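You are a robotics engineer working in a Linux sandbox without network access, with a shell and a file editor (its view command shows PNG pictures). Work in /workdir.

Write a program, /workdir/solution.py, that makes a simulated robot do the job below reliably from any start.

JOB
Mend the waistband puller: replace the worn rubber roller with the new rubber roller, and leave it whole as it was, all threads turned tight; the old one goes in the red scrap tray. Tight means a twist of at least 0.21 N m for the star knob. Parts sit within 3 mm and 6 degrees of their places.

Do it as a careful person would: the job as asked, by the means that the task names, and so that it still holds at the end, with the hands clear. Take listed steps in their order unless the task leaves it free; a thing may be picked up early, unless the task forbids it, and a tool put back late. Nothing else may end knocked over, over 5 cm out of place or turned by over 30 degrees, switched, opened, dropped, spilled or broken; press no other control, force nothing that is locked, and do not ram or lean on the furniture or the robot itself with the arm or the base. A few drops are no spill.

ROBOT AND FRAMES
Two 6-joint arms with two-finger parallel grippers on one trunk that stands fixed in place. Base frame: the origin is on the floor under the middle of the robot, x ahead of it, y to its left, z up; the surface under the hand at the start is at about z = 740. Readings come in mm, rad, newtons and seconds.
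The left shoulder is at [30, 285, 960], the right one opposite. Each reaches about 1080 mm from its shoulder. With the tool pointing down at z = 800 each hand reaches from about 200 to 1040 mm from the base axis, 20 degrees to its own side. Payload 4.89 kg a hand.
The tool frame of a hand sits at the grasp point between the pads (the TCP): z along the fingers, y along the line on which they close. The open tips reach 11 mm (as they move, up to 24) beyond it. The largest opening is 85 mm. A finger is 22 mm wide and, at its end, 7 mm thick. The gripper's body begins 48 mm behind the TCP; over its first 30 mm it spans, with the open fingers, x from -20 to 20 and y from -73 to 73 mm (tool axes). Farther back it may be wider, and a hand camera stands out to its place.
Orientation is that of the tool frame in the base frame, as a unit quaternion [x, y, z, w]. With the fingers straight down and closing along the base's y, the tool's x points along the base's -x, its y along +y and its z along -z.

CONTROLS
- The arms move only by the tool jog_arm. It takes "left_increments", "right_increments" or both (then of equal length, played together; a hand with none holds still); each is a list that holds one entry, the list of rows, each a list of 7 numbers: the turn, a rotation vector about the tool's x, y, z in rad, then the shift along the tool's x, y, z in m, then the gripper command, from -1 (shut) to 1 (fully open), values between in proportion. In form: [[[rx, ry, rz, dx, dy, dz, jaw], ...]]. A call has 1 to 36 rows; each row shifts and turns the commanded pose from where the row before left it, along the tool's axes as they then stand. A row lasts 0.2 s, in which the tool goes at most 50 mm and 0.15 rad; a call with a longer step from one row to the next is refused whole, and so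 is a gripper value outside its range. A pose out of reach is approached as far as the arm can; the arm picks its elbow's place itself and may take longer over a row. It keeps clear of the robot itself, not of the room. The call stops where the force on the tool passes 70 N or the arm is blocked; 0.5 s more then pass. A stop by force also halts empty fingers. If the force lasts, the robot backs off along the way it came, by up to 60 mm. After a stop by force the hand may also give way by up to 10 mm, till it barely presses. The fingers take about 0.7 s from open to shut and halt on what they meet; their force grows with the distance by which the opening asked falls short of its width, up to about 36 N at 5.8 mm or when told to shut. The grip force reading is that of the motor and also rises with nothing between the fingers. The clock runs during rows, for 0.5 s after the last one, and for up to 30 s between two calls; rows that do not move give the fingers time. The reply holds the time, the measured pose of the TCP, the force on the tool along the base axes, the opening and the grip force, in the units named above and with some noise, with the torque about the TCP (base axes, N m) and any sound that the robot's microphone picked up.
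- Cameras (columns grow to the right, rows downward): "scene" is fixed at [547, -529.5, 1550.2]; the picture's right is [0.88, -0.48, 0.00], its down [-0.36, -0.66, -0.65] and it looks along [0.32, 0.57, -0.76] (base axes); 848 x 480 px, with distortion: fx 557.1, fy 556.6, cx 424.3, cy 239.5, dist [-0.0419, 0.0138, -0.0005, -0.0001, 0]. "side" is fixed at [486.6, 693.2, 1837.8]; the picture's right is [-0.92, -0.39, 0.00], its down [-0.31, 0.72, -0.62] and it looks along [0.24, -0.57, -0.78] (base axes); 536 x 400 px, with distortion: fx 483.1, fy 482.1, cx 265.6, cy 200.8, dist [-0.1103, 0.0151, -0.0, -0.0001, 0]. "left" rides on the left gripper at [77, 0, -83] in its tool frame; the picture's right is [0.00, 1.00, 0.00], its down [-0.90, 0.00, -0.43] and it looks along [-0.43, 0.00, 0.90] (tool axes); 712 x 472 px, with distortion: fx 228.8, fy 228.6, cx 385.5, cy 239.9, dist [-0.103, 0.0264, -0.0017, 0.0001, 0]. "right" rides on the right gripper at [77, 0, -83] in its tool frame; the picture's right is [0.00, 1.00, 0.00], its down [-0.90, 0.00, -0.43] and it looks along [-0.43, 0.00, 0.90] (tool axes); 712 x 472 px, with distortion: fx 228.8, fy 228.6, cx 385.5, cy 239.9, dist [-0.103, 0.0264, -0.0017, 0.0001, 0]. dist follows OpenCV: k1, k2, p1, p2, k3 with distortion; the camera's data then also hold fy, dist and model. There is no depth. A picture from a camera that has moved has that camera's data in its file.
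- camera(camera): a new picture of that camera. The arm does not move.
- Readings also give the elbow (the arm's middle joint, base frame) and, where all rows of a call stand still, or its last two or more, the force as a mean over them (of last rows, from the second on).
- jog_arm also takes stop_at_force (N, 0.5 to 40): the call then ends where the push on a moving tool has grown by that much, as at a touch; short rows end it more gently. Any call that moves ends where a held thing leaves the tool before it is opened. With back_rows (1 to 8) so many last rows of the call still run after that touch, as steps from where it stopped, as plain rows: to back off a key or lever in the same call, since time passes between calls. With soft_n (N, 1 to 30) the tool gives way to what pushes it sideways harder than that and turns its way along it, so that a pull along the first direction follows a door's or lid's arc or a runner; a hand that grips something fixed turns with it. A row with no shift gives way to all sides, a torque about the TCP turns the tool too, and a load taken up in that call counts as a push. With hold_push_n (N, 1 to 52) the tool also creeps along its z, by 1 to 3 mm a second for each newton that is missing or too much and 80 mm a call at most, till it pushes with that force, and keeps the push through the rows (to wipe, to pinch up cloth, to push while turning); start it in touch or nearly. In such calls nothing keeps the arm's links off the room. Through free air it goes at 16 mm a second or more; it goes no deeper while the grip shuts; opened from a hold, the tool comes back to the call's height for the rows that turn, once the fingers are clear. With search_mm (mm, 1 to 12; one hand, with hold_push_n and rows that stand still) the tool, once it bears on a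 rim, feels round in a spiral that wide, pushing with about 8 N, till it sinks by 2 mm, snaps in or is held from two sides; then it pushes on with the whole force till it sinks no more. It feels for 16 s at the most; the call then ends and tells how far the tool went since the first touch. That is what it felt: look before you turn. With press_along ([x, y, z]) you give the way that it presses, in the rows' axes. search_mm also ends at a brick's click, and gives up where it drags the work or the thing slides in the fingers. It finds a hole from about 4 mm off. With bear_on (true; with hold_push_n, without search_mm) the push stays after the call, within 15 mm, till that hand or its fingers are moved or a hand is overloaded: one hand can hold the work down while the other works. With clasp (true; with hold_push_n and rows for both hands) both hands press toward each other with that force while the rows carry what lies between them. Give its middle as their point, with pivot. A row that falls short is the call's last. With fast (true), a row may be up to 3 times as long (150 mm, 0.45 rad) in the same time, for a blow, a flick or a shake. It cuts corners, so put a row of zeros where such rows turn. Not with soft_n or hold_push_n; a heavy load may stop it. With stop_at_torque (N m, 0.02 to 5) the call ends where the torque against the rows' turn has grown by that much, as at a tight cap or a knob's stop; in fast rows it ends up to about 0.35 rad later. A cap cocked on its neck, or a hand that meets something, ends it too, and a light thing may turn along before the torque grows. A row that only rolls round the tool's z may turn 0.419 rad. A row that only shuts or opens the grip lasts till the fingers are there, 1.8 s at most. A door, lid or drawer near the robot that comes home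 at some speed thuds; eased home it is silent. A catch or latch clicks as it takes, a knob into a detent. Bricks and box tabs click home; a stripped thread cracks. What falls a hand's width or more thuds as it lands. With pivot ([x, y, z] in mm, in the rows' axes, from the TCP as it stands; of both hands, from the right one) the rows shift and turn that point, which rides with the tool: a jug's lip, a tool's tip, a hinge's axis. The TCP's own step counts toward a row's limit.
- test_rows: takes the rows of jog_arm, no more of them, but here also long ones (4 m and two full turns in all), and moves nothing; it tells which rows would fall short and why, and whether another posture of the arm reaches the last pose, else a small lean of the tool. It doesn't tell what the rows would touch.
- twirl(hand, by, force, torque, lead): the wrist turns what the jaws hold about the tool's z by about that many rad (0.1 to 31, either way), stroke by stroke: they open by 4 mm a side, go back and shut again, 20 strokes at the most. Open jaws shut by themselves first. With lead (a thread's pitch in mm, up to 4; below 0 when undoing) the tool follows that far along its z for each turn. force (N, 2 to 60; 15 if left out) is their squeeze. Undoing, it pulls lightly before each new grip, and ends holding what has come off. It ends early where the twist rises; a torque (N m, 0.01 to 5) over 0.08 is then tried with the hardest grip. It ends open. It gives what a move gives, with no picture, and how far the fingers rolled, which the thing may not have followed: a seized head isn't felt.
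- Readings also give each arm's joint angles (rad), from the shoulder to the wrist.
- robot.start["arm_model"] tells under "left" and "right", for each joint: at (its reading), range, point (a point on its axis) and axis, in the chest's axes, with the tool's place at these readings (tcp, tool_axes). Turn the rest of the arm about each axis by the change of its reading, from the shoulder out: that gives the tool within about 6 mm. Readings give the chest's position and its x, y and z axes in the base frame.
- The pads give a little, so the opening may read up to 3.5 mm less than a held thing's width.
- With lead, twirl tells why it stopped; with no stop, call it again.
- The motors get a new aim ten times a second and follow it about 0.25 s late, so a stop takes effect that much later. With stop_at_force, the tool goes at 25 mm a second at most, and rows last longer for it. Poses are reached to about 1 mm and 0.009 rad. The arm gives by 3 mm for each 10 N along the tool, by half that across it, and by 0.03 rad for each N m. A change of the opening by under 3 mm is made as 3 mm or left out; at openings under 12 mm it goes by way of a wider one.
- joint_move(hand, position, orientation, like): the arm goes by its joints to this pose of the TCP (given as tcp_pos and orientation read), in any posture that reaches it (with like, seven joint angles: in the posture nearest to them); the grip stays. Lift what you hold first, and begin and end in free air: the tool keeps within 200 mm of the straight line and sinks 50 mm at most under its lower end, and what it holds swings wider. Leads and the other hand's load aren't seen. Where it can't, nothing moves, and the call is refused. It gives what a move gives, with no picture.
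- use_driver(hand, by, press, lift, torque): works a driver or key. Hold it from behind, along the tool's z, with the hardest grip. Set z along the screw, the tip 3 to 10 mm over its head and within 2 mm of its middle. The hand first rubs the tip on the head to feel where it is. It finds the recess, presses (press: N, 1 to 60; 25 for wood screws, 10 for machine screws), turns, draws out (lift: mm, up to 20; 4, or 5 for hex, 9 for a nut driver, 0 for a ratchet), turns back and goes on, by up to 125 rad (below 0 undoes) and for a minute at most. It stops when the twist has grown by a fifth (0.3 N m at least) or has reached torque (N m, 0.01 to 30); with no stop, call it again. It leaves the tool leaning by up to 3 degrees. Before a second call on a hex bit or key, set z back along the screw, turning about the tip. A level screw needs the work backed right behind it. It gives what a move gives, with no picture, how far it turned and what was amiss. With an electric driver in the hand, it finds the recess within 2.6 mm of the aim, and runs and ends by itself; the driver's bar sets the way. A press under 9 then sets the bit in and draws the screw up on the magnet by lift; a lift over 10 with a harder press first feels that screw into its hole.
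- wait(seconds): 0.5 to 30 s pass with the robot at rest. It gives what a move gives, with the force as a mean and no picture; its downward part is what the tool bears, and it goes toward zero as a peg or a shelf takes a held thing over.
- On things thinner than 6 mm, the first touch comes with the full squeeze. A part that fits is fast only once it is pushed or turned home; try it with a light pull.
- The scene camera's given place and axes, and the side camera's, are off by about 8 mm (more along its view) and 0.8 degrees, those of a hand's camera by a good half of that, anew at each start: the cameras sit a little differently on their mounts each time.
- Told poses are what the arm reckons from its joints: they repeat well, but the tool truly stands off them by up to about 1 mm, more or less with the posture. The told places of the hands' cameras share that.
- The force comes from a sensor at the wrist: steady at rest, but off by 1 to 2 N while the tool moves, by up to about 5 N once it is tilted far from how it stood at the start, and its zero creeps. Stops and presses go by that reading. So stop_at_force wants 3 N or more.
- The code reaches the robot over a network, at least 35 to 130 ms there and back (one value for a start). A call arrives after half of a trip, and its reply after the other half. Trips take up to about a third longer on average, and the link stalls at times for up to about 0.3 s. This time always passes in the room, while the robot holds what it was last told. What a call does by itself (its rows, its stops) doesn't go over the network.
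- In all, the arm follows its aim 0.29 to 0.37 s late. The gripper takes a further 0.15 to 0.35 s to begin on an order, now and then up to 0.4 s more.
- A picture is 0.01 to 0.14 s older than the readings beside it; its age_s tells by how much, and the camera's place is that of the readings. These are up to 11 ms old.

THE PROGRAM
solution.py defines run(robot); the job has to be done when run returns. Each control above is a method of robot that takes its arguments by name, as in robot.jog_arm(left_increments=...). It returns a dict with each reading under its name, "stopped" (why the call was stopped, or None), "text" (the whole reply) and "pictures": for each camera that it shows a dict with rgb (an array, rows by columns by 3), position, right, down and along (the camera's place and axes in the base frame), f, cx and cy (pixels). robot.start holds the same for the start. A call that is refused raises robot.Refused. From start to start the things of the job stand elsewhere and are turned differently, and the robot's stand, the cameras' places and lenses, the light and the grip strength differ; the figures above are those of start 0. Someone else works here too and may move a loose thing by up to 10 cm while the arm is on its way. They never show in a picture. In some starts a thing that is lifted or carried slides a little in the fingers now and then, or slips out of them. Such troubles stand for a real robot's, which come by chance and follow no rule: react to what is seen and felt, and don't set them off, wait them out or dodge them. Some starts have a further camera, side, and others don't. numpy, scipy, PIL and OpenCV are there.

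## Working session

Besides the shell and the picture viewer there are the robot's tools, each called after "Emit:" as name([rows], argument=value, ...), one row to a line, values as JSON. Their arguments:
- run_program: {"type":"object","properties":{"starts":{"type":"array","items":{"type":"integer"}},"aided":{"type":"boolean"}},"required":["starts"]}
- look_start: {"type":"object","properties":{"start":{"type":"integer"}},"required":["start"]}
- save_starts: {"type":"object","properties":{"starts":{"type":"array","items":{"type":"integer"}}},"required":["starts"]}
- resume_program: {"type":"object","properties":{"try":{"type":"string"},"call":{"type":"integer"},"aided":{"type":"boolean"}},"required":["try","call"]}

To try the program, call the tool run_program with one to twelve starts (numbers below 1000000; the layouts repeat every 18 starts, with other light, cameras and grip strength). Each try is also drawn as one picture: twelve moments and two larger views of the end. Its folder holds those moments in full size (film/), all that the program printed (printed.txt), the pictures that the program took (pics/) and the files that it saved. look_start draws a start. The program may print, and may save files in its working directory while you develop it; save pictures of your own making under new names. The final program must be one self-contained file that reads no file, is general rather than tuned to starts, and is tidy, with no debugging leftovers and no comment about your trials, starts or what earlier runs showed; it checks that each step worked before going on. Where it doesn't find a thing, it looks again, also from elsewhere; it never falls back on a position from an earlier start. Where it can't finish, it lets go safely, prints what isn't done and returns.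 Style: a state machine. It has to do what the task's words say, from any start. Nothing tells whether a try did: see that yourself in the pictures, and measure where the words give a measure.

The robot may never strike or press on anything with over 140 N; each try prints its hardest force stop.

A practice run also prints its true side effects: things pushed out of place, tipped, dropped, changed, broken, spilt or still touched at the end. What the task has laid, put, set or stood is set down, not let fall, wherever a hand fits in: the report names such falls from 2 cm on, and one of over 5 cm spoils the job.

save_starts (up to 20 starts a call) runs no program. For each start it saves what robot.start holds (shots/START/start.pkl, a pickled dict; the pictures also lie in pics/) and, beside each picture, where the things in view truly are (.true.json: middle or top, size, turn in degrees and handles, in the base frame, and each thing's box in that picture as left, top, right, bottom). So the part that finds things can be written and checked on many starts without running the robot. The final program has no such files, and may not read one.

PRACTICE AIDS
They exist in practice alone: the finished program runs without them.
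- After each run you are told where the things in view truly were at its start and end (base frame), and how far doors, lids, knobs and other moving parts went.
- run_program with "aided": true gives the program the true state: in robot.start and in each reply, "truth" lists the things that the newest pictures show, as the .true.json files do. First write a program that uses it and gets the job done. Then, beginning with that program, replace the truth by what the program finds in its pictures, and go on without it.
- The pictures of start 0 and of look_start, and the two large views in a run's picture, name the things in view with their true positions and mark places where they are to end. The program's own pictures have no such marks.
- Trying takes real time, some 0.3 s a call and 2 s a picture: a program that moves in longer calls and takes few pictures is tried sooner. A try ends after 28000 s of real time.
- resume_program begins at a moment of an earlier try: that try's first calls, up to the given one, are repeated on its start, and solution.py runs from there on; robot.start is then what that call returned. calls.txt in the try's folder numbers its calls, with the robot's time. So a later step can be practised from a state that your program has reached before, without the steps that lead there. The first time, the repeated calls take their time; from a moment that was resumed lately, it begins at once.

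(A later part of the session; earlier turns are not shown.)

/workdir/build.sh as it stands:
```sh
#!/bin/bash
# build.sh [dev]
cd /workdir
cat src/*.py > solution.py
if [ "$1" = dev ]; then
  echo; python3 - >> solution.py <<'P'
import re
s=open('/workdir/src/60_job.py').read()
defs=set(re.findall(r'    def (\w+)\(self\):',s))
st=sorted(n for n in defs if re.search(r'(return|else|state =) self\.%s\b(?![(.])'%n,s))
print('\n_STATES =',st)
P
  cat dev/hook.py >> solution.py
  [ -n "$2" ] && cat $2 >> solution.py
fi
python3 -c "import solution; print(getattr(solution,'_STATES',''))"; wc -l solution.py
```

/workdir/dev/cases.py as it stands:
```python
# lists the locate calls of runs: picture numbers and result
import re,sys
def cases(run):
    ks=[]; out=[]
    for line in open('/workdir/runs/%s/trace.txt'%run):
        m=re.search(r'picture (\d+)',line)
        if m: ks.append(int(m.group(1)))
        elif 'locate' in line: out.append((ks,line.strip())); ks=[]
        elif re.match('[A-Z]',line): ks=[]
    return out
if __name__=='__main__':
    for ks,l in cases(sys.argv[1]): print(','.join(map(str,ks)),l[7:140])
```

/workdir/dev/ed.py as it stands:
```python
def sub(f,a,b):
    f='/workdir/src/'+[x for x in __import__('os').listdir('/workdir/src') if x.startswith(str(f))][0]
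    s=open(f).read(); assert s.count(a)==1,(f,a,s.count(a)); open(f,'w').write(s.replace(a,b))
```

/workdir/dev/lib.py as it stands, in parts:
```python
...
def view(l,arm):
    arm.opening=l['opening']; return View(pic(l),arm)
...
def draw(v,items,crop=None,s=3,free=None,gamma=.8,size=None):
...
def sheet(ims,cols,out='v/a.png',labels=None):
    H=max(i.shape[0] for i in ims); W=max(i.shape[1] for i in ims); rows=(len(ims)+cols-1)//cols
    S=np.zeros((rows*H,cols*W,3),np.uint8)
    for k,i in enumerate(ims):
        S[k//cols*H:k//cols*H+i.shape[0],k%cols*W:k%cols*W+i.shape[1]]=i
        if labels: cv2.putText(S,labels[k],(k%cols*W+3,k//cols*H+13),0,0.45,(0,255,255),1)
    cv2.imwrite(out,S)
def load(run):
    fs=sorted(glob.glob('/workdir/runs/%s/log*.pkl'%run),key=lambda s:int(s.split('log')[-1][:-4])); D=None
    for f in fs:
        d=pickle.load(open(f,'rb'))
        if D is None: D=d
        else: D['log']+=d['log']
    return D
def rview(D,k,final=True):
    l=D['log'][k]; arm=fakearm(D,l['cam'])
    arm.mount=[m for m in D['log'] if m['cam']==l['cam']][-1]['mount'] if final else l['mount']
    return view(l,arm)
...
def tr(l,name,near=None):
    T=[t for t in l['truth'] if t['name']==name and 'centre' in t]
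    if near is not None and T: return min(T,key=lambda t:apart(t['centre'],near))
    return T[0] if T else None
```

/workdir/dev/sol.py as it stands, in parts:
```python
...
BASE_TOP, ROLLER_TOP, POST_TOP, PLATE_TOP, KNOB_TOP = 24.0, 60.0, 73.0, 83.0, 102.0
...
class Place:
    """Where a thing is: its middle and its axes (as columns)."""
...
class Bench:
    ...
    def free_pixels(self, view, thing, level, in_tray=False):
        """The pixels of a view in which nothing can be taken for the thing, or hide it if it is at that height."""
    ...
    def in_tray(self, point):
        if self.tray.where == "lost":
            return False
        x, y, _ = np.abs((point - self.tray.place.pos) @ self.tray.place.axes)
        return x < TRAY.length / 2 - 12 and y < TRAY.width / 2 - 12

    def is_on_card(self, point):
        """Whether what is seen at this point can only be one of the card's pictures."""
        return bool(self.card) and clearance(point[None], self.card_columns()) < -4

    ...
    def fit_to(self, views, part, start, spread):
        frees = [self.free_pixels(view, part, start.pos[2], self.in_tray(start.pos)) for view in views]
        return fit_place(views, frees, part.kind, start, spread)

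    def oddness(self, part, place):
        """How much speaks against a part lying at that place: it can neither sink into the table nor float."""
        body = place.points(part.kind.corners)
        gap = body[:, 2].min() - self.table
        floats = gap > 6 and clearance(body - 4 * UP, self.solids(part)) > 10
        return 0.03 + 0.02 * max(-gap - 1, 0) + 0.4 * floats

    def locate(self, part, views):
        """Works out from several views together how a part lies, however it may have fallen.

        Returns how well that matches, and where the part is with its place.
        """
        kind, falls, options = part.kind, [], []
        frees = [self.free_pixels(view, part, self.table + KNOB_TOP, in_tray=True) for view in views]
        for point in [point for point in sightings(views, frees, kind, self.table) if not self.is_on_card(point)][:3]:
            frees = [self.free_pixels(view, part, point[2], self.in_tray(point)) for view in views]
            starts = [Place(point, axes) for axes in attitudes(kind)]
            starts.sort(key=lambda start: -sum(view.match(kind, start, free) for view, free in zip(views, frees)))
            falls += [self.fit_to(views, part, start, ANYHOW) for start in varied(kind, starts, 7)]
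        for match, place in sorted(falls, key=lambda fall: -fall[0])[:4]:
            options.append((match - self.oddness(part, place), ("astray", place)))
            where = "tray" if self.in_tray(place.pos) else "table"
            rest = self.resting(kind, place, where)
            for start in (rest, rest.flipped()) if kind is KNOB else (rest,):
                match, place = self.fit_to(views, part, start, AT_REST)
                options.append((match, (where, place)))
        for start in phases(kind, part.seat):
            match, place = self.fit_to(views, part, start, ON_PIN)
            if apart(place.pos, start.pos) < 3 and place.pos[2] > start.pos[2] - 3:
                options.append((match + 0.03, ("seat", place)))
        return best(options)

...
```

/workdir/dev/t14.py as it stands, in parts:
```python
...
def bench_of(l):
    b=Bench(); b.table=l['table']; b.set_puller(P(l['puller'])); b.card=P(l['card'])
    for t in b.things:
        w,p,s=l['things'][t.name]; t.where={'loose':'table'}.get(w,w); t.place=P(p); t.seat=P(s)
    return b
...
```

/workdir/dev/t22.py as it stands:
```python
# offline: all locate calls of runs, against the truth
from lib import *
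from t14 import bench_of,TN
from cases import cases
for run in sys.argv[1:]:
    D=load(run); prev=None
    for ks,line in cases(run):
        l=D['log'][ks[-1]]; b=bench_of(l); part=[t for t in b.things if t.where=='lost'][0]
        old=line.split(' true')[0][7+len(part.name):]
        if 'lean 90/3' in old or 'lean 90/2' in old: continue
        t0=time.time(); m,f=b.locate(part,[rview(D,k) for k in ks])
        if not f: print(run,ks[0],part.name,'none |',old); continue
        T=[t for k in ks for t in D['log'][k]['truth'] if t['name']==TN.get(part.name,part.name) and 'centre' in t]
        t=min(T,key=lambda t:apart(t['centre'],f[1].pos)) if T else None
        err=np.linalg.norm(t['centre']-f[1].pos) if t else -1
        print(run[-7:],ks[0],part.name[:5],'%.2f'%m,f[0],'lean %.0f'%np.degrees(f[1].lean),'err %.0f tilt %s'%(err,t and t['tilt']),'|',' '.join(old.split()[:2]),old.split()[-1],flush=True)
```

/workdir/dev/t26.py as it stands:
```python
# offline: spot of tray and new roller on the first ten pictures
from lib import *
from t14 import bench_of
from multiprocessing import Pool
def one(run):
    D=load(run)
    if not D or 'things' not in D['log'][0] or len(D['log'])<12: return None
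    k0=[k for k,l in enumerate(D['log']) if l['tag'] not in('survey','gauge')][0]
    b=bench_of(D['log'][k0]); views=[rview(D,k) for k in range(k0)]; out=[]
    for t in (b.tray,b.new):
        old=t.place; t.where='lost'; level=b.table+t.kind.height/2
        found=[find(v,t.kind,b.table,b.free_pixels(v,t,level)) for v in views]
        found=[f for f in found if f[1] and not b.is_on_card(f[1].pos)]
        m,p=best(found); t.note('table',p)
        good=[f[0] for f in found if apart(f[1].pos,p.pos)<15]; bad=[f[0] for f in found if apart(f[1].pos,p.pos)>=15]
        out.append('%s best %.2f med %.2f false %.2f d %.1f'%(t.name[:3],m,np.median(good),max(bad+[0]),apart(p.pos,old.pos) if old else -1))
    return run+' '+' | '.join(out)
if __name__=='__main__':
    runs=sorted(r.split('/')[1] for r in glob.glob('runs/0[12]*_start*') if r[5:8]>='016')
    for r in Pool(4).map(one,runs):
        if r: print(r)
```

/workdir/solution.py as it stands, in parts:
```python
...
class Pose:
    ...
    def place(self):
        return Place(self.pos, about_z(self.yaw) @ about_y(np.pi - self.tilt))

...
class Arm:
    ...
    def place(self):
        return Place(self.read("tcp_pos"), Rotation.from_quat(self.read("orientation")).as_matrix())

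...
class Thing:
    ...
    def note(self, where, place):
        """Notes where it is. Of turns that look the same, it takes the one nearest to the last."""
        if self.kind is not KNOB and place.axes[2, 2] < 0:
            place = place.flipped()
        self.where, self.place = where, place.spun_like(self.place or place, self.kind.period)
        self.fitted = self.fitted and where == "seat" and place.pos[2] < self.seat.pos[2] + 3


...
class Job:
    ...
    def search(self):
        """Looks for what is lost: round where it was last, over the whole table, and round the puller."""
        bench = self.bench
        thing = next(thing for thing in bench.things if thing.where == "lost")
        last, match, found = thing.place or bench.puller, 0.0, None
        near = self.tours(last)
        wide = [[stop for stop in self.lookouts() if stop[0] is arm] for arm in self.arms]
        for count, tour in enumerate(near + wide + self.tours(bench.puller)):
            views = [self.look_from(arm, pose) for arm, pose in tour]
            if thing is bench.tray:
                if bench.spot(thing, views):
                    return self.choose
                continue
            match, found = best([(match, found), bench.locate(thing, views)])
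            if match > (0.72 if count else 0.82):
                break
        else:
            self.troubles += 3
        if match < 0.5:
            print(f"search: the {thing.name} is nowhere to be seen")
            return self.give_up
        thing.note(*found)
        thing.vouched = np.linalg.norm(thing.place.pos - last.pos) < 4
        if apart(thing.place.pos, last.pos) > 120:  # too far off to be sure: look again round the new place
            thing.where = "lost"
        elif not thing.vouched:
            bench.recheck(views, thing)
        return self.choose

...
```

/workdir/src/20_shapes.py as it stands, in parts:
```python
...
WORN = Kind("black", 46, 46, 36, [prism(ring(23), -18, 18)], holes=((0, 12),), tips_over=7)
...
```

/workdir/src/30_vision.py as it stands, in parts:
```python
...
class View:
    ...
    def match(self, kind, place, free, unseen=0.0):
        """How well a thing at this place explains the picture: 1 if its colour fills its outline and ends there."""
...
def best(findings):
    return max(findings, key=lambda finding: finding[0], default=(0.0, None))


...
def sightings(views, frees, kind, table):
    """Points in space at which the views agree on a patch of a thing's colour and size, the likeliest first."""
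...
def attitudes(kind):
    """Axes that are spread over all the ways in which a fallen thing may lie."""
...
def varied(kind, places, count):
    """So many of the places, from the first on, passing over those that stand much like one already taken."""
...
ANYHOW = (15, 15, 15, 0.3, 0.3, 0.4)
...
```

```bash
cd /workdir && cat src/40_arm.py; sed -n 260,460p src/50_bench.py
```

```text
# -------------------------------------------------------------------------------------------- arms

@dataclass(frozen=True)
class Posture:
    swing: float         # the arm's heading
    spare: float         # the length that it has to spare
    roll: float          # the wrist's last joint
    knuckle: np.ndarray  # where the forearm ends


class Arm:
    """One arm. It keeps track of the commanded pose, so that moves can be given in the base frame."""
    ROW_TIME = 0.2
    GIVE = np.array([0.15, 0.15, 0.3])  # mm for each N, along the tool's axes

    def __init__(self, robot, side):
        self.robot, self.side, self.sign = robot, side, 1 if side == "left" else -1
        self.reply = robot.start
        model = robot.start["arm_model"][side]
        points, across = np.array(model["point"]), np.array(model["axis"][1])
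        self.shoulder = points[0] + robot.start["chest position"]
        self.span = sum(np.linalg.norm(np.cross(points[b] - points[a], across)) for a, b in ((1, 3), (3, 4)))
        self.offset = (points[6] - points[0]) @ across
        self.wrist = abs((points[6] - points[5]) @ model["axis"][5])
        self.tool = (model["tcp"] - points[5]) @ model["tool_axes"][2]
        self.roll_limit = model["range"][6][1]
        self.home = Pose(np.array([500.0, 400.0 * self.sign, 1030.0]))
        self.aim, self.force_zero = self.place, self.read("force")
        self.jaw = self.jaw_now()
        self.tool_from_camera = camera_of(robot.start["pictures"][side]).local(self.place)
        self.mount = np.zeros(6)  # how its camera truly sits: a shift and a turn in the camera's axes
        self.white = None         # what white looks like to its camera

    def read(self, name):
        return np.array(self.reply[f"{self.side}_{name}"], float)

    @property
    def place(self):
        return Place(self.read("tcp_pos"), Rotation.from_quat(self.read("orientation")).as_matrix())

    @property
    def height(self):
        return self.read("tcp_pos")[2]

    @property
    def opening(self):
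        return float(self.read("opening"))

    def jaw_now(self):
        """The gripper command that keeps the fingers as they are."""
        return -1.0 if self.read("grip_force") > 5 else min(self.opening / 42.5 - 1, 1.0)

    @property
    def pose(self):
        """The commanded pose."""
        axes, yaw = self.aim.axes, self.aim.yaw
        return self.unwound(Pose(self.aim.pos, yaw, np.arctan2(axes[:, 2] @ about_z(yaw)[:, 0], -axes[2, 2])))

    def posture(self, pose):
        """How the arm stands with its hand at this pose."""
        back, _, fingers = pose.place.axes.T
        wrist = pose.pos - self.tool * fingers - self.shoulder
        swing = heading(wrist) - np.arcsin(self.offset / max(np.hypot(*wrist[:2]), abs(self.offset)))
        across = about_z(swing)[:, 1]
        link = np.cross(fingers, across)
        link /= np.linalg.norm(link)
        knuckle = wrist - self.wrist * link
        return Posture(swing, self.span - np.linalg.norm(np.cross(knuckle, across)),
                       np.arctan2(np.cross(link, back) @ fingers, -link @ back), self.shoulder + knuckle)

    def unwound(self, pose):
        """The same pose, with the yaw counted as the wrist gets there."""
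        swing = self.posture(pose).swing
        return replace(pose, yaw=swing + wrap(pose.yaw - swing))

    def spare(self, pose):
        """By how much the pose is within reach; below 0 if it is not."""
        posture, on_its_side = self.posture(pose), self.sign * pose.pos[1] > -230
        return posture.spare if on_its_side and abs(posture.roll) < self.roll_limit - 0.12 else -1.0

    def look(self):
        picture = self.robot.camera(camera=self.side)["pictures"][self.side]
        if self.white is None:
            self.white = white_point(picture["rgb"])
        return View(picture, self)

    def play(self, places, still=2, **options):
        """Steps through the places, a row each. Returns why the robot stopped, if it did."""
        rows = []
        for place in places:
            step = self.aim.local(place)
            rows.append([*Rotation.from_matrix(step.axes).as_rotvec(), *(step.pos / 1000), self.jaw])
            self.aim = place
        rows += [[0, 0, 0, 0, 0, 0, self.jaw]] * still
        for first in range(0, len(rows), 36):
            chunk = np.array(rows[first:first + 36], float).tolist()
            self.reply = self.robot.jog_arm(**{f"{self.side}_increments": [chunk]}, **options)
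            if self.reply["stopped"]:
                self.take_aim()
                break
        return self.reply["stopped"]

    def take_aim(self):
        """Works out the commanded pose after a call in which the robot has changed it."""
        place, push = self.place, self.read("force") - self.force_zero
        give = self.GIVE * (push @ place.axes) if np.linalg.norm(push) > 3 else np.zeros(3)
        self.aim = Place(place.points(-give), place.axes)

    def go(self, pose, speed=EMPTY_SPEED):
        """Moves straight through free air, easing in and out, and checks that the hand got there."""
        start, pose = self.pose, self.unwound(pose)
        angle = np.hypot(pose.yaw - start.yaw, pose.tilt - start.tilt)
        count = int(max(np.linalg.norm(pose.pos - start.pos) / (speed * self.ROW_TIME), angle / 0.13) * np.pi / 2) + 1
        shares = (1 - np.cos(np.pi * np.arange(1, count + 1) / count)) / 2
        path = [start.toward(pose, share).place for share in shares]
        for attempt in range(5):
            stopped = self.play(path)
            if stopped:
                raise Trouble(f"the {self.side} arm stopped on its way ({stopped})")
            miss = self.aim.local(self.place)
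            twist = Rotation.from_matrix(miss.axes).as_rotvec()
            if np.linalg.norm(miss.pos) < 1.3 and np.linalg.norm(twist) < 0.007:
                self.aim = self.aim.then(Place(0.3 * miss.pos, turn(0.3 * twist)))
                self.force_zero = self.read("force")
                return
            if attempt and (np.linalg.norm(miss.pos) > 20 or np.linalg.norm(twist) > 0.1):
                break
            if attempt:
                self.aim = self.place
            path = [pose.place]
        self.aim = self.place
        if np.linalg.norm(self.aim.pos - pose.pos) > 3:
            raise Trouble(f"the {self.side} arm falls short of its aim")

    def feel(self, height, force=5.0, speed=20.0):
        """Moves straight up or down until it is at that height or meets a force. Tells whether it met one."""
        start = self.aim
        rise = height - start.pos[2]
        count = int(abs(rise) / (speed * self.ROW_TIME)) + 1
        path = [Place(start.pos + UP * rise * (k + 1) / count, start.axes) for k in range(count)]
        stopped = self.play(path, stop_at_force=force)
        if stopped and "as was asked" not in stopped:
            raise Trouble(f"the {self.side} arm stopped on its way ({stopped})")
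        if stopped:
            self.aim = Place(np.r_[start.pos[:2], self.aim.pos[2]], start.axes)
        return bool(stopped)

    def set_opening(self, opening):
        """Opens the fingers that far; 0 shuts them with their whole force."""
        jaw = min(opening / 42.5 - 1, 1.0)
        if abs(jaw - self.jaw) > 0.01:
            self.jaw = jaw
            self.play([], still=3)

    def find_hole(self, push, width):
        """Presses a held part down on the top of its pin and feels round until it slides on."""
        self.play([], still=3, hold_push_n=push, search_mm=width, press_along=(-self.aim.axes[2]).tolist())
        self.take_aim()

    def drag(self, way, push):
        """Moves sideways while it keeps pressing on what it touches."""
        start = self.aim
        self.play([start.shifted(way * share) for share in np.linspace(0, 1, 16)], hold_push_n=push)
        self.take_aim()

    def twirl(self, **options):
        """Turns what is between the fingers. Returns by how much, and why it stopped."""
        self.reply = self.robot.twirl(hand=self.side, **options)
        self.aim = self.place
        self.jaw = self.jaw_now()
        return abs(float(self.reply.get("fingers rolled", 0))), self.reply["stopped"] or ""


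        room = thing.place.pos[2] - thing.body[:, 2].min() - thing.kind.tips_over
        sine = abs(np.sin(self.tilt))
        from_edge = min(11.0, 0.5 * room / max(sine, 1e-6)) if self.deep else 11.0
        from_tip = (room - from_edge * sine) / np.cos(self.tilt) if self.deep else 0.3 * room
        middle = (np.copysign(11 - from_edge, self.tilt), 0, tip_reach(self.span) - from_tip)
        pose = Pose(thing.place.pos, self.yaw, self.tilt)
        return pose.shifted(-pose.place.axes @ middle)


def right_way_up(kind, hold):
    """Where a held part's two faces are alike, the one nearer the wrist counts as its top."""
    return hold if kind is KNOB or hold.axes[2, 2] < 0 else hold.flipped()


class Planner:
    """Chooses the arm, the grip and the place for moving one part."""

    def __init__(self, bench, arms, part):
        self.bench, self.arms, self.part, self.kind = bench, arms, part, part.kind
        self.columns = bench.obstacles(part)
        self.round_yaws = bench.puller.yaw + np.arange(24) * np.pi / 12

    def effort(self, arm, pose, *openings):
        """How awkward it is to come down into that pose; infinite if there is no room or no reach."""
        spare = min(arm.spare(pose), arm.spare(pose.at_height(self.bench.table + TRAVEL_HEIGHT)))
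        if spare < 4:
            return np.inf
        posture = arm.posture(pose)
        points = np.vstack([pose.place.points(hand_points(opening)) for opening in openings]
                           + [posture.knuckle + UNDER_KNUCKLE])
        room = clearance(points, self.columns)
        if room < 3 or points[:, 2].min() < self.bench.table + 0.5:
            return np.inf
        return (TILT_EFFORT * abs(pose.tilt) + 1.5 * max(1 - room / 12, 0) + 0.6 * max(1 - spare / 25, 0)
                + 0.2 * abs(posture.roll))

    def grip_effort(self, grip, thing):
        return self.effort(grip.arm, grip.pose(thing), grip.opening, grip.span)

    def sides(self, thing):
        """The headings at which the pads meet a thing about squarely, each with its span and a drawback."""
        kind = self.kind
        if thing.course is None:
            return [(yaw, kind.width, 0.0) for yaw in self.round_yaws]
        yaws = thing.course + np.arange(24) * np.pi / 12
        lengthwise, _, endwise = np.abs(np.c_[-np.sin(yaws), np.cos(yaws)] @ thing.place.axes[:2]).T
        askews = np.maximum(2 * lengthwise, endwise / 3) if kind is PLATE else endwise
        return ([(yaw, kind.width, 10 * askew) for yaw, askew in zip(yaws, askews) if askew < 0.2]
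                + [(yaw, kind.height, 2.0) for yaw in yaws[endwise > 0.98] if kind.can_lie])

    def grips(self, active):
        """The ways to take hold of the part, easiest first."""
        part, kind, seated = self.part, self.kind, self.part.where == "seat"
        steep = not seated and (part.is_awry or kind.height > 15)
        tilts = TILTS if steep else TILTS[:1] if seated and kind is KNOB else TILTS[:7]
        depths = (True, False) if part.is_awry else (True,)
        options = []
        for arm, (yaw, span, flaw), tilt, margin, deep in product(self.arms, self.sides(part), tilts, (18, 9), depths):
            grip = Grip(arm, yaw, tilt, span, margin, deep)
            misses = sum(apart(grip.pose(part).pos, miss.pos) < 15 and abs(wrap(yaw - miss.yaw, np.pi)) < 0.5
                         for miss in self.bench.missed)
            drawback = flaw + 0.8 * (margin < 18) + 1.5 * (not deep) + 0.3 * (arm is not active) + 2 * misses
            options.append((self.grip_effort(grip, part) + drawback, grip))
        return sorted((option for option in options if option[0] < np.inf), key=lambda option: option[0])

    @cached_property
    def parking(self):
        """Places on the bare table, clear of the rest and in reach of both arms, best first."""
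        bench, kind, rim = self.bench, self.kind, self.kind.corners * (1, 1, 0)
        yaws = (bench.puller.yaw, bench.puller.yaw + np.pi / 2) if kind is PLATE else (0.0,)
        places = []
        for x, y, yaw in product(range(560, 860, 20), range(-220, 221, 20), yaws):
            place = Place.level((x, y, bench.table), yaw)
            if (min(arm.spare(Pose(place.pos + UP * TRAVEL_HEIGHT)) for arm in self.arms) < 25
                    or bench.in_tray(place.pos) or any(apart(place.pos, point) < 60 for point in bench.blocked)):
                continue
            room = clearance(place.points(rim), self.columns)
            if room > 25 and bench.is_bare(place.points(1.2 * rim)):
                twist = abs(wrap(yaw - self.part.place.yaw, np.pi)) if kind is PLATE else 0.0
                way = apart(place.pos, self.part.place.pos)
                places.append((way / 100 + 0.08 * max(55 - room, 0) + 0.5 * twist, place))
        return sorted(places, key=lambda option: option[0])[:6]

    def targets(self, goal):
        """The places for the part's foot that would do for that goal, each with its drawback."""
        if goal == "seat":
            thread = THREAD_TURNS * THREAD_PITCH if self.kind is KNOB else 0.0
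            return [(0.0, self.part.seat.shifted(UP * (thread - self.kind.height / 2)))]
        if goal == "tray":
            floor = self.bench.tray.place.shifted(UP * (TRAY_FLOOR - TRAY.height / 2))
            return [(np.hypot(x, y) / 25, Place(floor.points((x, y, 0)), floor.axes))
                    for x in (-24, 0, 24) for y in (-10, 0, 10)]
        return self.parking

    def is_keyed(self, goal):
        """Whether it matters how the part is turned at that goal."""
        return self.kind is PLATE or (self.kind is GEAR and goal == "seat")

    def can_stand_up(self, place):
        """Whether there will be ample room to stand the part up, once it lies on its side at that place."""
        lying = replace(self.part, where="table", place=place)
        grips = [Grip(arm, lying.course + yaw, tilt, self.kind.width, deep=False)
                 for arm in self.arms for yaw, tilt in ((0, -0.78), (np.pi, 0.78))]
        return any(self.grip_effort(grip, lying) < TILT_EFFORT * abs(grip.tilt) + 0.8 for grip in grips)

    def put_tilts(self, arm, hold, goal):
        """The hand's tilts at which the held part may be put down, each with a drawback and whether it then lies."""
        level = np.arctan2(-hold.axes[0, 2], -hold.axes[2, 2])
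        by_its_ends = abs(hold.axes[1, 2]) > 0.8
        if goal == "seat":
            drawback = 1.5 * (self.part.gauge not in (arm, None)) + 20 * max(abs(level) - 0.15, 0)
            return [(level, drawback, False)] if abs(level) < 0.4 and not by_its_ends else []
        standing = [] if by_its_ends else [level]
        lying = TILTS[:5] if by_its_ends else [wrap(level + side * np.pi / 2) for side in (-1, 1) if self.kind.can_lie]
        return ([(tilt, 0.0, False) for tilt in standing]
                + [(tilt, 20.0 if goal == "table" else 3.0, True) for tilt in lying])

    def put(self, grip, hold, goal, bound=np.inf):
        """The easiest way to bring the held part to its goal: the effort, and the hand's pose there.

        Ways that are sure to take more effort than the bound are not worked out.
        """
        options = [(np.inf, None)]
        for (tilt, flaw, lies), (drawback, foot) in product(self.put_tilts(grip.arm, hold, goal), self.targets(goal)):
            if abs(tilt) > MOST_TILT or flaw + drawback + TILT_EFFORT * abs(tilt) > bound:
                continue
            hand = Pose(np.zeros(3), 0.0, tilt).place
            part = hand.then(hold)
            lowest = part.points(self.kind.corners)[:, 2].min()
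            overhang = lowest + 1 - hand.points(hand_points(grip.span))[:, 2].min()
            gap = 0.0 if goal == "seat" else np.clip(overhang, 0, 10)  # under the part when the fingertips are down
            if self.is_keyed(goal):
                yaws = foot.yaw - part.yaw + np.arange(0, 6.2, self.kind.period)
            else:
                yaws = self.round_yaws[::2]
            for yaw in yaws:
                pose = Pose(foot.pos - about_z(yaw) @ (*part.pos[:2], lowest - gap), yaw, tilt)
                turned = goal == "seat" and self.is_keyed(goal) and yaw != yaws[0]
                effort = self.effort(grip.arm, pose, grip.opening, grip.span) + flaw + drawback + 0.6 * gap + 6 * turned
                if lies and goal == "table" and effort < bound and not self.can_stand_up(pose.place.then(hold)):
                    effort += 10
                options.append((effort, pose))
                bound = min(bound, effort)
        return min(options, key=lambda option: option[0])

    def grip_for(self, goal, active):
        """The grip that makes the whole move easiest, if there is one."""
        chosen, least, known = None, np.inf, {}
        for effort, grip in self.grips(active):
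            if effort >= least:
                break
            like = grip if self.is_keyed(goal) or self.part.course is not None else replace(grip, yaw=0.0)
            if like not in known:
                hold = right_way_up(self.kind, grip.pose(self.part).place.local(self.part.place))
                known[like] = self.put(grip, hold, goal, least - effort)[0]
            if effort + known[like] < least:
                chosen, least = grip, effort + known[like]
        return chosen

    def rake_ways(self):
        """The ways along which the part could be drawn, those first that leave it easiest to grip."""
        part, body = self.part, self.part.body
        rest = self.bench.resting(self.kind, part.place, "table")
        room, options = min(clearance(body, self.columns) - 1, 2), []
        for yaw, length in product(self.round_yaws, (30, 60, 100)):
            way = length * about_z(yaw)[:, 0]
            knocks = np.mean([clearance(body + share * way, self.columns) < room for share in np.linspace(0.1, 1, 8)])
            moved = replace(part, where="table", place=rest.shifted(way))
            ease = min(6.0, *(self.grip_effort(Grip(arm, grip_yaw, 0.0, span), moved)
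                              for arm, (grip_yaw, span, _) in product(self.arms, self.sides(moved))))
            # A stout part rolls across its axis; a flat one that stands on edge topples along it.
            endwise = abs(way @ part.place.axes[:, 2]) / length * (4 if self.kind.can_lie else -4)
            options.append((ease + 8 * knocks + (length + way[0] / 2) / 100 + endwise, way))
        return [way for _, way in sorted(options, key=lambda option: option[0])]

    def raking(self):
        """How to draw the part into the open with the shut fingertips: the arm, its pose on the part, and the way."""
        body = self.part.body
        top = body[body[:, 2] > body[:, 2].max() - 2].mean(axis=0)
        touches = []
        for arm, yaw, tilt in product(self.arms, self.round_yaws, TILTS[:11]):
            pose = Pose(top + UP * 11 * abs(np.sin(tilt)), yaw, tilt)
            pose = pose.shifted(-tip_reach(0) * pose.place.axes[:, 2])
            touches.append((self.effort(arm, pose, 0), arm, pose))
        touches = sorted((touch for touch in touches if touch[0] < np.inf), key=lambda touch: touch[0])
        for way, (_, arm, pose) in product(self.rake_ways(), touches[:40]):
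            if all(self.effort(arm, pose.shifted(share * way), 0) < np.inf for share in (0.25, 0.5, 0.75, 1)):
                return arm, pose, way
        return None
```

```bash
cd /workdir && for f in runs/*/trace.txt; do grep -v picture $f | awk -v f=$f '/^[A-Z_]+ t=/{st=$0} /TROUBLE.*(left the tool|slipped)/{p=st; w=1} w&&/locate|spot/{print f, p, "|", $0; w=0}' ; done | grep -E "runs/(01[3-7]|021)|worn" | sed 's/runs.//; s/.trace.txt//; s/  */ /g' | cut -c1-170
```

```text
016_start12 LIFT t=890 #190 bearing plate -> seat | spot bearing plate True table (array([621.3, -0.4, 744.5]), 'lean 0') match 0.96
016_start14 LIFT t=746 #139 new roller -> seat | spot new roller True table (array([979.1, 101.3, 757.7]), 'lean 0') match 0.99
016_start17 CARRY t=768 #133 worn roller -> tray | spot worn roller False lost False match 0.00
017_start11 LIFT t=1068 #206 nylon gear -> table | locate nylon gear True astray (array([ 775.9, -113.5, 763.2]), 'lean 89', 169) match 0.89 true [([776.0, -114.0, 763.0]
017_start11 CARRY t=1749 #407 new roller -> seat | locate new roller True table (array([ 715.9, -154.1, 758.3]), 'lean 0', None) match 1.00 true [([716.0, -154.0, 758.0],
017_start15 RECOVER t=450 #77 first star knob -> table | locate first star knob True table (array([695.3, 138.9, 750. ]), 'lean 0', None) match 0.88 true [([697.0, 139.0,
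017_start15 SET_DOWN t=1041 #185 second star knob -> table | locate second star knob True table (array([720.6, -85.6, 750.1]), 'lean 0', None) match 0.96 true [([697.0, 1
017_start15 LIFT t=1678 #403 nylon gear -> seat | locate nylon gear True table (array([588.7, 32.6, 746.6]), 'lean 0', None) match 0.98 true [([588.0, 33.0, 746.0], -142.
017_start15 LIFT t=1898 #475 nylon gear -> seat | locate nylon gear True table (array([639.3, 41.7, 746.6]), 'lean 0', None) match 0.98 true [([639.0, 42.0, 746.0], -65.0
021_start102 SET_DOWN t=626 #90 bearing plate -> table | locate bearing plate 0.96 table [620. -21. 745.] lean 180/90 true [] cpu 7
021_start106 LIFT t=830 #157 new roller -> seat | locate new roller 0.99 table [ 770. -268. 758.] lean 0/None true [] cpu 3
```

```bash
cd /workdir/dev && python3 - <<'E'
from ed import *
sub(60,'''        if match < 0.5:
            print(f"search: the {thing.name} is nowhere to be seen")
            return self.give_up
        thing.note(*found)
        thing.vouched = np.linalg.norm(thing.place.pos - last.pos) < 4
''','''        thing.vouched = bool(found) and np.linalg.norm(found[1].pos - last.pos) < 4
        if match < (0.3 if thing.vouched else 0.5):
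            print(f"search: the {thing.name} is nowhere to be seen")
            return self.give_up
        thing.note(*found)
''')
E
cd .. && python3 dev/t26.py | awk '{print $1,$4,$6,$8,"|",$14,$16,$18}' | sort -k2 | head -8; python3 dev/t22.py 020_start0 020_start10 | cut -c1-110 | head -50; ./build.sh; awk 'length>120' solution.py; grep -n -i -E "debug|trial|practice|start [0-9]|pickle|open\(|truth|imwrite|TODO" solution.py; python3 -m pyflakes solution.py 2>&1 | head; mkdir -p dev/src_022; cp src/* dev/src_022/
```

```text
021_start103 0.91 0.85 0.33 | 1.00 1.00 0.00
016_start12 0.96 0.94 0.00 | 1.00 1.00 0.00
021_start102 0.96 0.95 0.00 | 1.00 1.00 0.00
017_start2 0.98 0.90 0.52 | 1.00 0.92 0.14
021_start110 0.99 0.90 0.29 | 1.00 1.00 0.00
019_start3 0.99 0.91 0.52 | 1.00 0.99 0.03
018_start3 0.99 0.91 0.53 | 1.00 0.98 0.05
017_start4 0.99 0.94 0.04 | 1.00 1.00 0.00
_start0 12 first 0.93 table lean 180 err 1 tilt 180 | 0.93 table 180/None
_start0 16 first 0.93 table lean 180 err 1 tilt 180 | 0.93 table 180/None
_start0 30 first 0.85 table lean 0 err 1 tilt 0 | 0.85 table 0/None
_start0 36 secon 0.86 table lean 0 err 1 tilt 0 | 0.86 table 0/None
_start0 42 beari 0.95 table lean 0 err 1 tilt 0 | 0.90 table 0/95
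_start0 48 nylon 0.85 astray lean 2 err 2 tilt 0 | 0.85 astray 2/None
_start0 55 nylon 0.90 table lean 0 err 0 tilt 0 | 0.90 table 0/None
_start0 61 worn  0.86 table lean 0 err 1 tilt 180 | 0.86 table 0/None
_start0 71 new r 0.88 astray lean 88 err 1 tilt 88 | 0.88 astray 92/6
_start0 75 nylon 0.91 astray lean 0 err 2 tilt 0 | 0.91 astray 0/None
_start0 82 new r 0.98 table lean 0 err 2 tilt 0 | 0.98 table 0/None
_start0 89 nylon 0.90 table lean 180 err 0 tilt 0 | 0.90 table 180/None
_start0 101 nylon 0.94 astray lean 1 err 1 tilt 0 | 0.94 astray 1/None
_start0 108 nylon 0.87 table lean 0 err 0 tilt 0 | 0.87 table 0/None
_start0 117 beari 0.96 table lean 180 err 0 tilt 0 | 0.91 table 0/99
_start0 123 beari 0.95 table lean 0 err 0 tilt 0 | 0.89 table 0/75
_start0 128 beari 0.96 table lean 180 err 1 tilt 0 | 0.95 table 0/74
_start0 139 first 0.93 table lean 0 err 1 tilt 0 | 0.93 table 0/None
_start0 151 secon 0.82 astray lean 43 err 1 tilt 40 | 0.82 astray 43/99
_start0 155 secon 0.89 astray lean 42 err 1 tilt 40 | 0.89 astray 42/96
_start0 162 secon 0.90 table lean 0 err 1 tilt 0 | 0.90 table 0/None
start10 12 first 0.86 astray lean 11 err 2 tilt 0 | 0.86 astray 11/143
start10 19 first 0.94 table lean 0 err 1 tilt 0 | 0.94 table 0/None
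start10 25 secon 0.91 astray lean 40 err 1 tilt 40 | 0.91 astray 40/85
start10 29 secon 0.90 astray lean 42 err 1 tilt 40 | 0.90 astray 42/82
start10 36 secon 0.95 table lean 0 err 1 tilt 0 | 0.95 table 0/None
start10 42 beari 0.95 table lean 0 err -1 tilt None | 0.93 table 0/95
start10 46 beari 0.99 table lean 0 err -1 tilt None | 0.97 table 0/95
start10 52 nylon 0.73 astray lean 17 err 6 tilt 180 | 0.73 astray 17/142
start10 56 nylon 0.79 table lean 0 err 1 tilt 180 | 0.79 table 0/None
start10 60 nylon 0.92 table lean 0 err 1 tilt 180 | 0.92 table 0/None
start10 66 worn  0.61 astray lean 89 err 4 tilt 92 | 0.89 astray 90/7
start10 70 worn  0.91 astray lean 92 err 0 tilt 92 | 0.91 astray 92/6
start10 77 worn  0.99 tray lean 90 err 1 tilt 90 | 0.99 tray 90/0
start10 83 new r 1.00 table lean 0 err 1 tilt 180 | 1.00 table 0/None
start10 87 nylon 0.94 table lean 0 err 1 tilt 180 | 0.94 table 0/None
start10 98 nylon 0.88 seat lean 0 err -1 tilt None | 0.88 seat 0/None
start10 109 beari 0.96 table lean 0 err 1 tilt 0 | 0.94 table 0/109
start10 120 first 0.94 table lean 180 err 1 tilt 180 | 0.94 table 180/None
start10 127 first 0.92 table lean 90 err 0 tilt 90 | 0.92 table 90/60
start10 134 first 0.95 table lean 0 err 1 tilt 0 | 0.95 table 0/None
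start10 146 secon 0.96 table lean 180 err -1 tilt None | 0.96 table 180/None
start10 150 secon 0.92 table lean 180 err -1 tilt None | 0.92 table 180/None
start10 157 secon 0.92 table lean 90 err 1 tilt 90 | 0.92 table 90/60
start10 164 secon 0.94 table lean 0 err 1 tilt 0 | 0.94 table 0/None

1790 solution.py
python3.13: No module named pyflakes
```

```bash
cd /workdir && cat > dev/t30.py <<'E'
from lib import *
from t14 import bench_of
D=load('020_start10'); ks=[66,67,68,69]; b=bench_of(D['log'][69]); vs=[rview(D,k) for k in ks]
m,f=b.locate(b.worn,vs); print(m,f[0],f[1].pos,b.tray.place.pos,b.in_tray(f[1].pos),tr(D['log'][69],'worn rubber roller'))
sheet([draw(v,[(WORN,f[1])],'auto',4,b.free_pixels(v,b.worn,f[1].pos[2],b.in_tray(f[1].pos)),size=300) for v in vs],4)
E
python3 dev/t30.py
```

```text
0.6079098936472066 astray [719.38 -84.04 768.16] [950.4  150.31 755.16] False {'name': 'worn rubber roller', 'centre': [721.0, -83.0, 772.0], 'size': [46.0, 46.0, 36.0], 'yaw': 95.0, 'tilt': 92, 'foot_top_z': [739.0, 806.0]}
```

View /workdir/v/a.png

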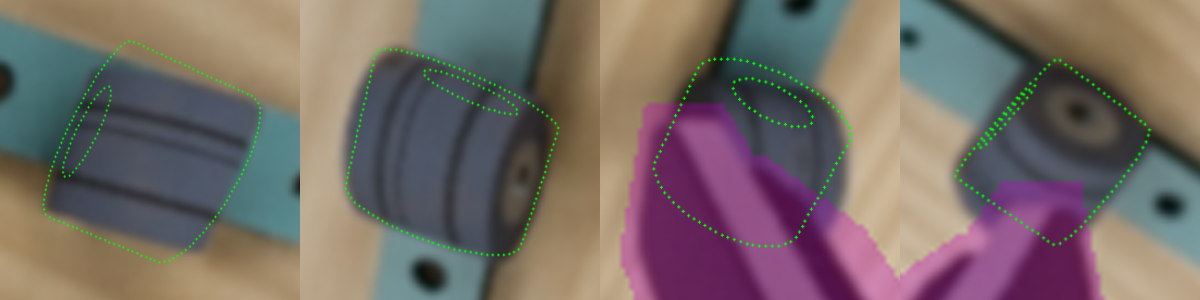

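```bash
cd /workdir && cat >> dev/t30.py <<'E'
part=b.worn; kind=WORN
frees=[b.free_pixels(v,part,b.table+KNOB_TOP,in_tray=True) for v in vs]
for point in [p for p in sightings(vs,frees,kind,b.table) if not b.is_on_card(p)][:3]:
    print(point)
    fr=[b.free_pixels(v,part,point[2],b.in_tray(point)) for v in vs]
    st=[Place(point,a) for a in attitudes(kind)]; st.sort(key=lambda s:-sum(v.match(kind,s,f) for v,f in zip(vs,fr)))
    for s in varied(kind,st,20):
        m,p=b.fit_to(vs,part,s,ANYHOW); print('  ',s.axes[:,2],'%.2f'%m,p.pos,p.axes[:,2])
    break
ims=[]
for v in vs: v.rgb=np.dstack([v.colours['black']]*3); ims.append(draw(v,[(WORN,f[1])],'auto',4,size=300))
sheet(ims,4)
E
python3 dev/t30.py
```

```text
0.6079098936472066 astray [719.38 -84.04 768.16] [950.4  150.31 755.16] False {'name': 'worn rubber roller', 'centre': [721.0, -83.0, 772.0], 'size': [46.0, 46.0, 36.0], 'yaw': 95.0, 'tilt': 92, 'foot_top_z': [739.0, 806.0]}
[708.25 -86.11 757.16]
   [-0.5   0.    0.87] 0.64 [717.64 -84.82 768.17] [-0.72  0.01  0.69]
   [0.5  0.87 0.  ] 0.64 [719.38 -84.04 768.16] [0.   1.   0.01]
   [-0.5   0.87  0.  ] 0.56 [718.41 -83.62 767.9 ] [-0.11  0.99 -0.03]
   [0.   0.87 0.5 ] 0.61 [717.66 -83.88 767.09] [-0.09  1.    0.  ]
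   [0.87 0.   0.5 ] 0.64 [717.01 -84.53 769.37] [0.96 0.13 0.26]
   [-0.   -0.87  0.5 ] 0.58 [719.55 -82.74 771.39] [ 0.11 -0.98  0.15]
```

View /workdir/v/a.png

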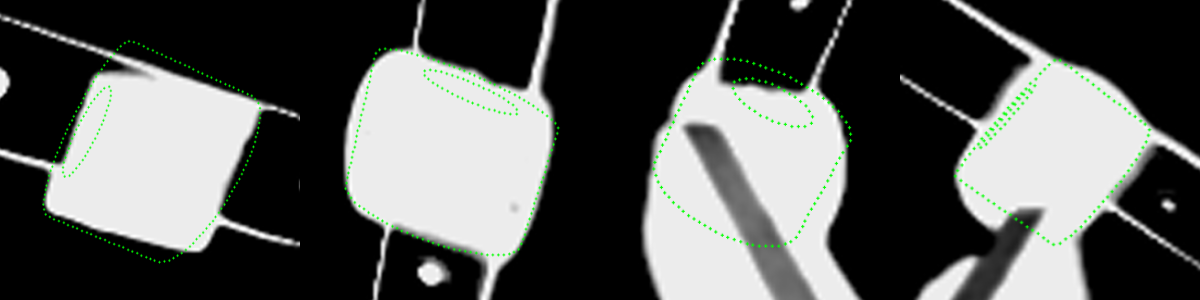

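```bash
cd /workdir/dev && python3 - <<'E'
from ed import *
sub(50,'''    def oddness(self''','''    def fits_at(self, views, part, point):
        """Fits a part from that point on, in each of the attitudes that match best there."""
        frees = [self.free_pixels(view, part, point[2], self.in_tray(point)) for view in views]
        starts = [Place(point, axes) for axes in attitudes(part.kind)]
        starts.sort(key=lambda start: -sum(view.match(part.kind, start, free) for view, free in zip(views, frees)))
        return [self.fit_to(views, part, start, ANYHOW) for start in varied(part.kind, starts, 7)]

    def oddness(self''')
sub(50,'''            frees = [self.free_pixels(view, part, point[2], self.in_tray(point)) for view in views]
            starts = [Place(point, axes) for axes in attitudes(kind)]
            starts.sort(key=lambda start: -sum(view.match(kind, start, free) for view, free in zip(views, frees)))
            falls += [self.fit_to(views, part, start, ANYHOW) for start in varied(kind, starts, 7)]
''','''            falls += self.fits_at(views, part, point)
        if falls:
            falls += self.fits_at(views, part, best(falls)[1].pos)
''')
E
cd .. ; for r in 020_start0 020_start10 020_start13 019_start3; do python3 dev/t22.py $r > v/$r.txt & done; wait; cat v/020_start0.txt v/020_start10.txt v/020_start13.txt v/019_start3.txt | sed 's/new r/new_r/' | awk '{d=$4-$13; if (d>0.03||d<-0.03||$5!=$14||$9>2) print}' | cut -c1-110; cat v/020_start0.txt v/020_start10.txt v/020_start13.txt v/019_start3.txt | wc -l
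```

```text
_start0 42 beari 0.95 table lean 0 err 1 tilt 0 | 0.90 table 0/95
_start0 117 beari 0.96 table lean 0 err 0 tilt 0 | 0.91 table 0/99
_start0 123 beari 0.95 table lean 0 err 0 tilt 0 | 0.89 table 0/75
start10 52 nylon 0.73 astray lean 17 err 6 tilt 180 | 0.73 astray 17/142
start13 12 first 0.12 astray lean 161 err 836 tilt 0 | 0.12 astray 161/-91
start13 16 first 0.30 astray lean 101 err 137 tilt 0 | 0.25 astray 65/-126
start13 25 first 0.47 astray lean 116 err 138 tilt 0 | 0.47 astray 116/-67
start13 30 first 0.38 table lean 180 err 670 tilt 0 | 0.36 table 180/None
start13 34 first 0.04 table lean 90 err 261 tilt 0 | 0.30 astray 80/-115
_start3 12 first 0.34 astray lean 90 err 244 tilt 0 | 0.56 astray 44/-82
_start3 16 first 0.13 astray lean 95 err 235 tilt 0 | 0.47 astray 100/-79
_start3 20 first 0.23 astray lean 91 err 246 tilt 0 | 0.44 astray 51/-95
_start3 24 first 0.31 astray lean 149 err 621 tilt 0 | 0.30 astray 149/91
_start3 29 first 0.20 table lean 90 err 1140 tilt 90 | 0.58 astray 75/104
_start3 34 first 0.04 seat lean 0 err 154 tilt 0 | 0.09 astray 24/-57
_start3 38 first 0.06 seat lean 0 err 154 tilt 0 | 0.03 astray 35/168
_start3 42 first 0.15 table lean 90 err 792 tilt 90 | 0.16 table 90/159
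_start3 47 first 0.16 table lean 90 err 767 tilt 90 | 0.19 astray 85/-157
_start3 52 first 0.18 astray lean 96 err 243 tilt 0 | 0.42 astray 41/105
_start3 56 first 0.11 astray lean 104 err 244 tilt 0 | 0.50 astray 104/-73
_start3 60 first 0.34 astray lean 157 err 709 tilt 90 | 0.29 astray 124/-55
_start3 64 first 0.20 table lean 90 err 792 tilt 90 | 0.20 table 90/-32
_start3 69 first 0.16 table lean 90 err 767 tilt 90 | 0.17 table 90/4
_start3 74 first 0.16 table lean 90 err 284 tilt 0 | 0.35 astray 35/84
_start3 78 first 0.13 table lean 90 err 237 tilt 0 | 0.43 astray 109/81
66
```

```bash
cd /workdir && ./build.sh; awk 'length>120' solution.py; cp src/* dev/src_022/; md5sum solution.py; tail -5 solution.py
```

```text
1796 solution.py
3654a54451654759cd1d2fa6e778af3e  solution.py
            self.travel_alone(arm, arm.home)


def run(robot):
    Job(robot).work()
```

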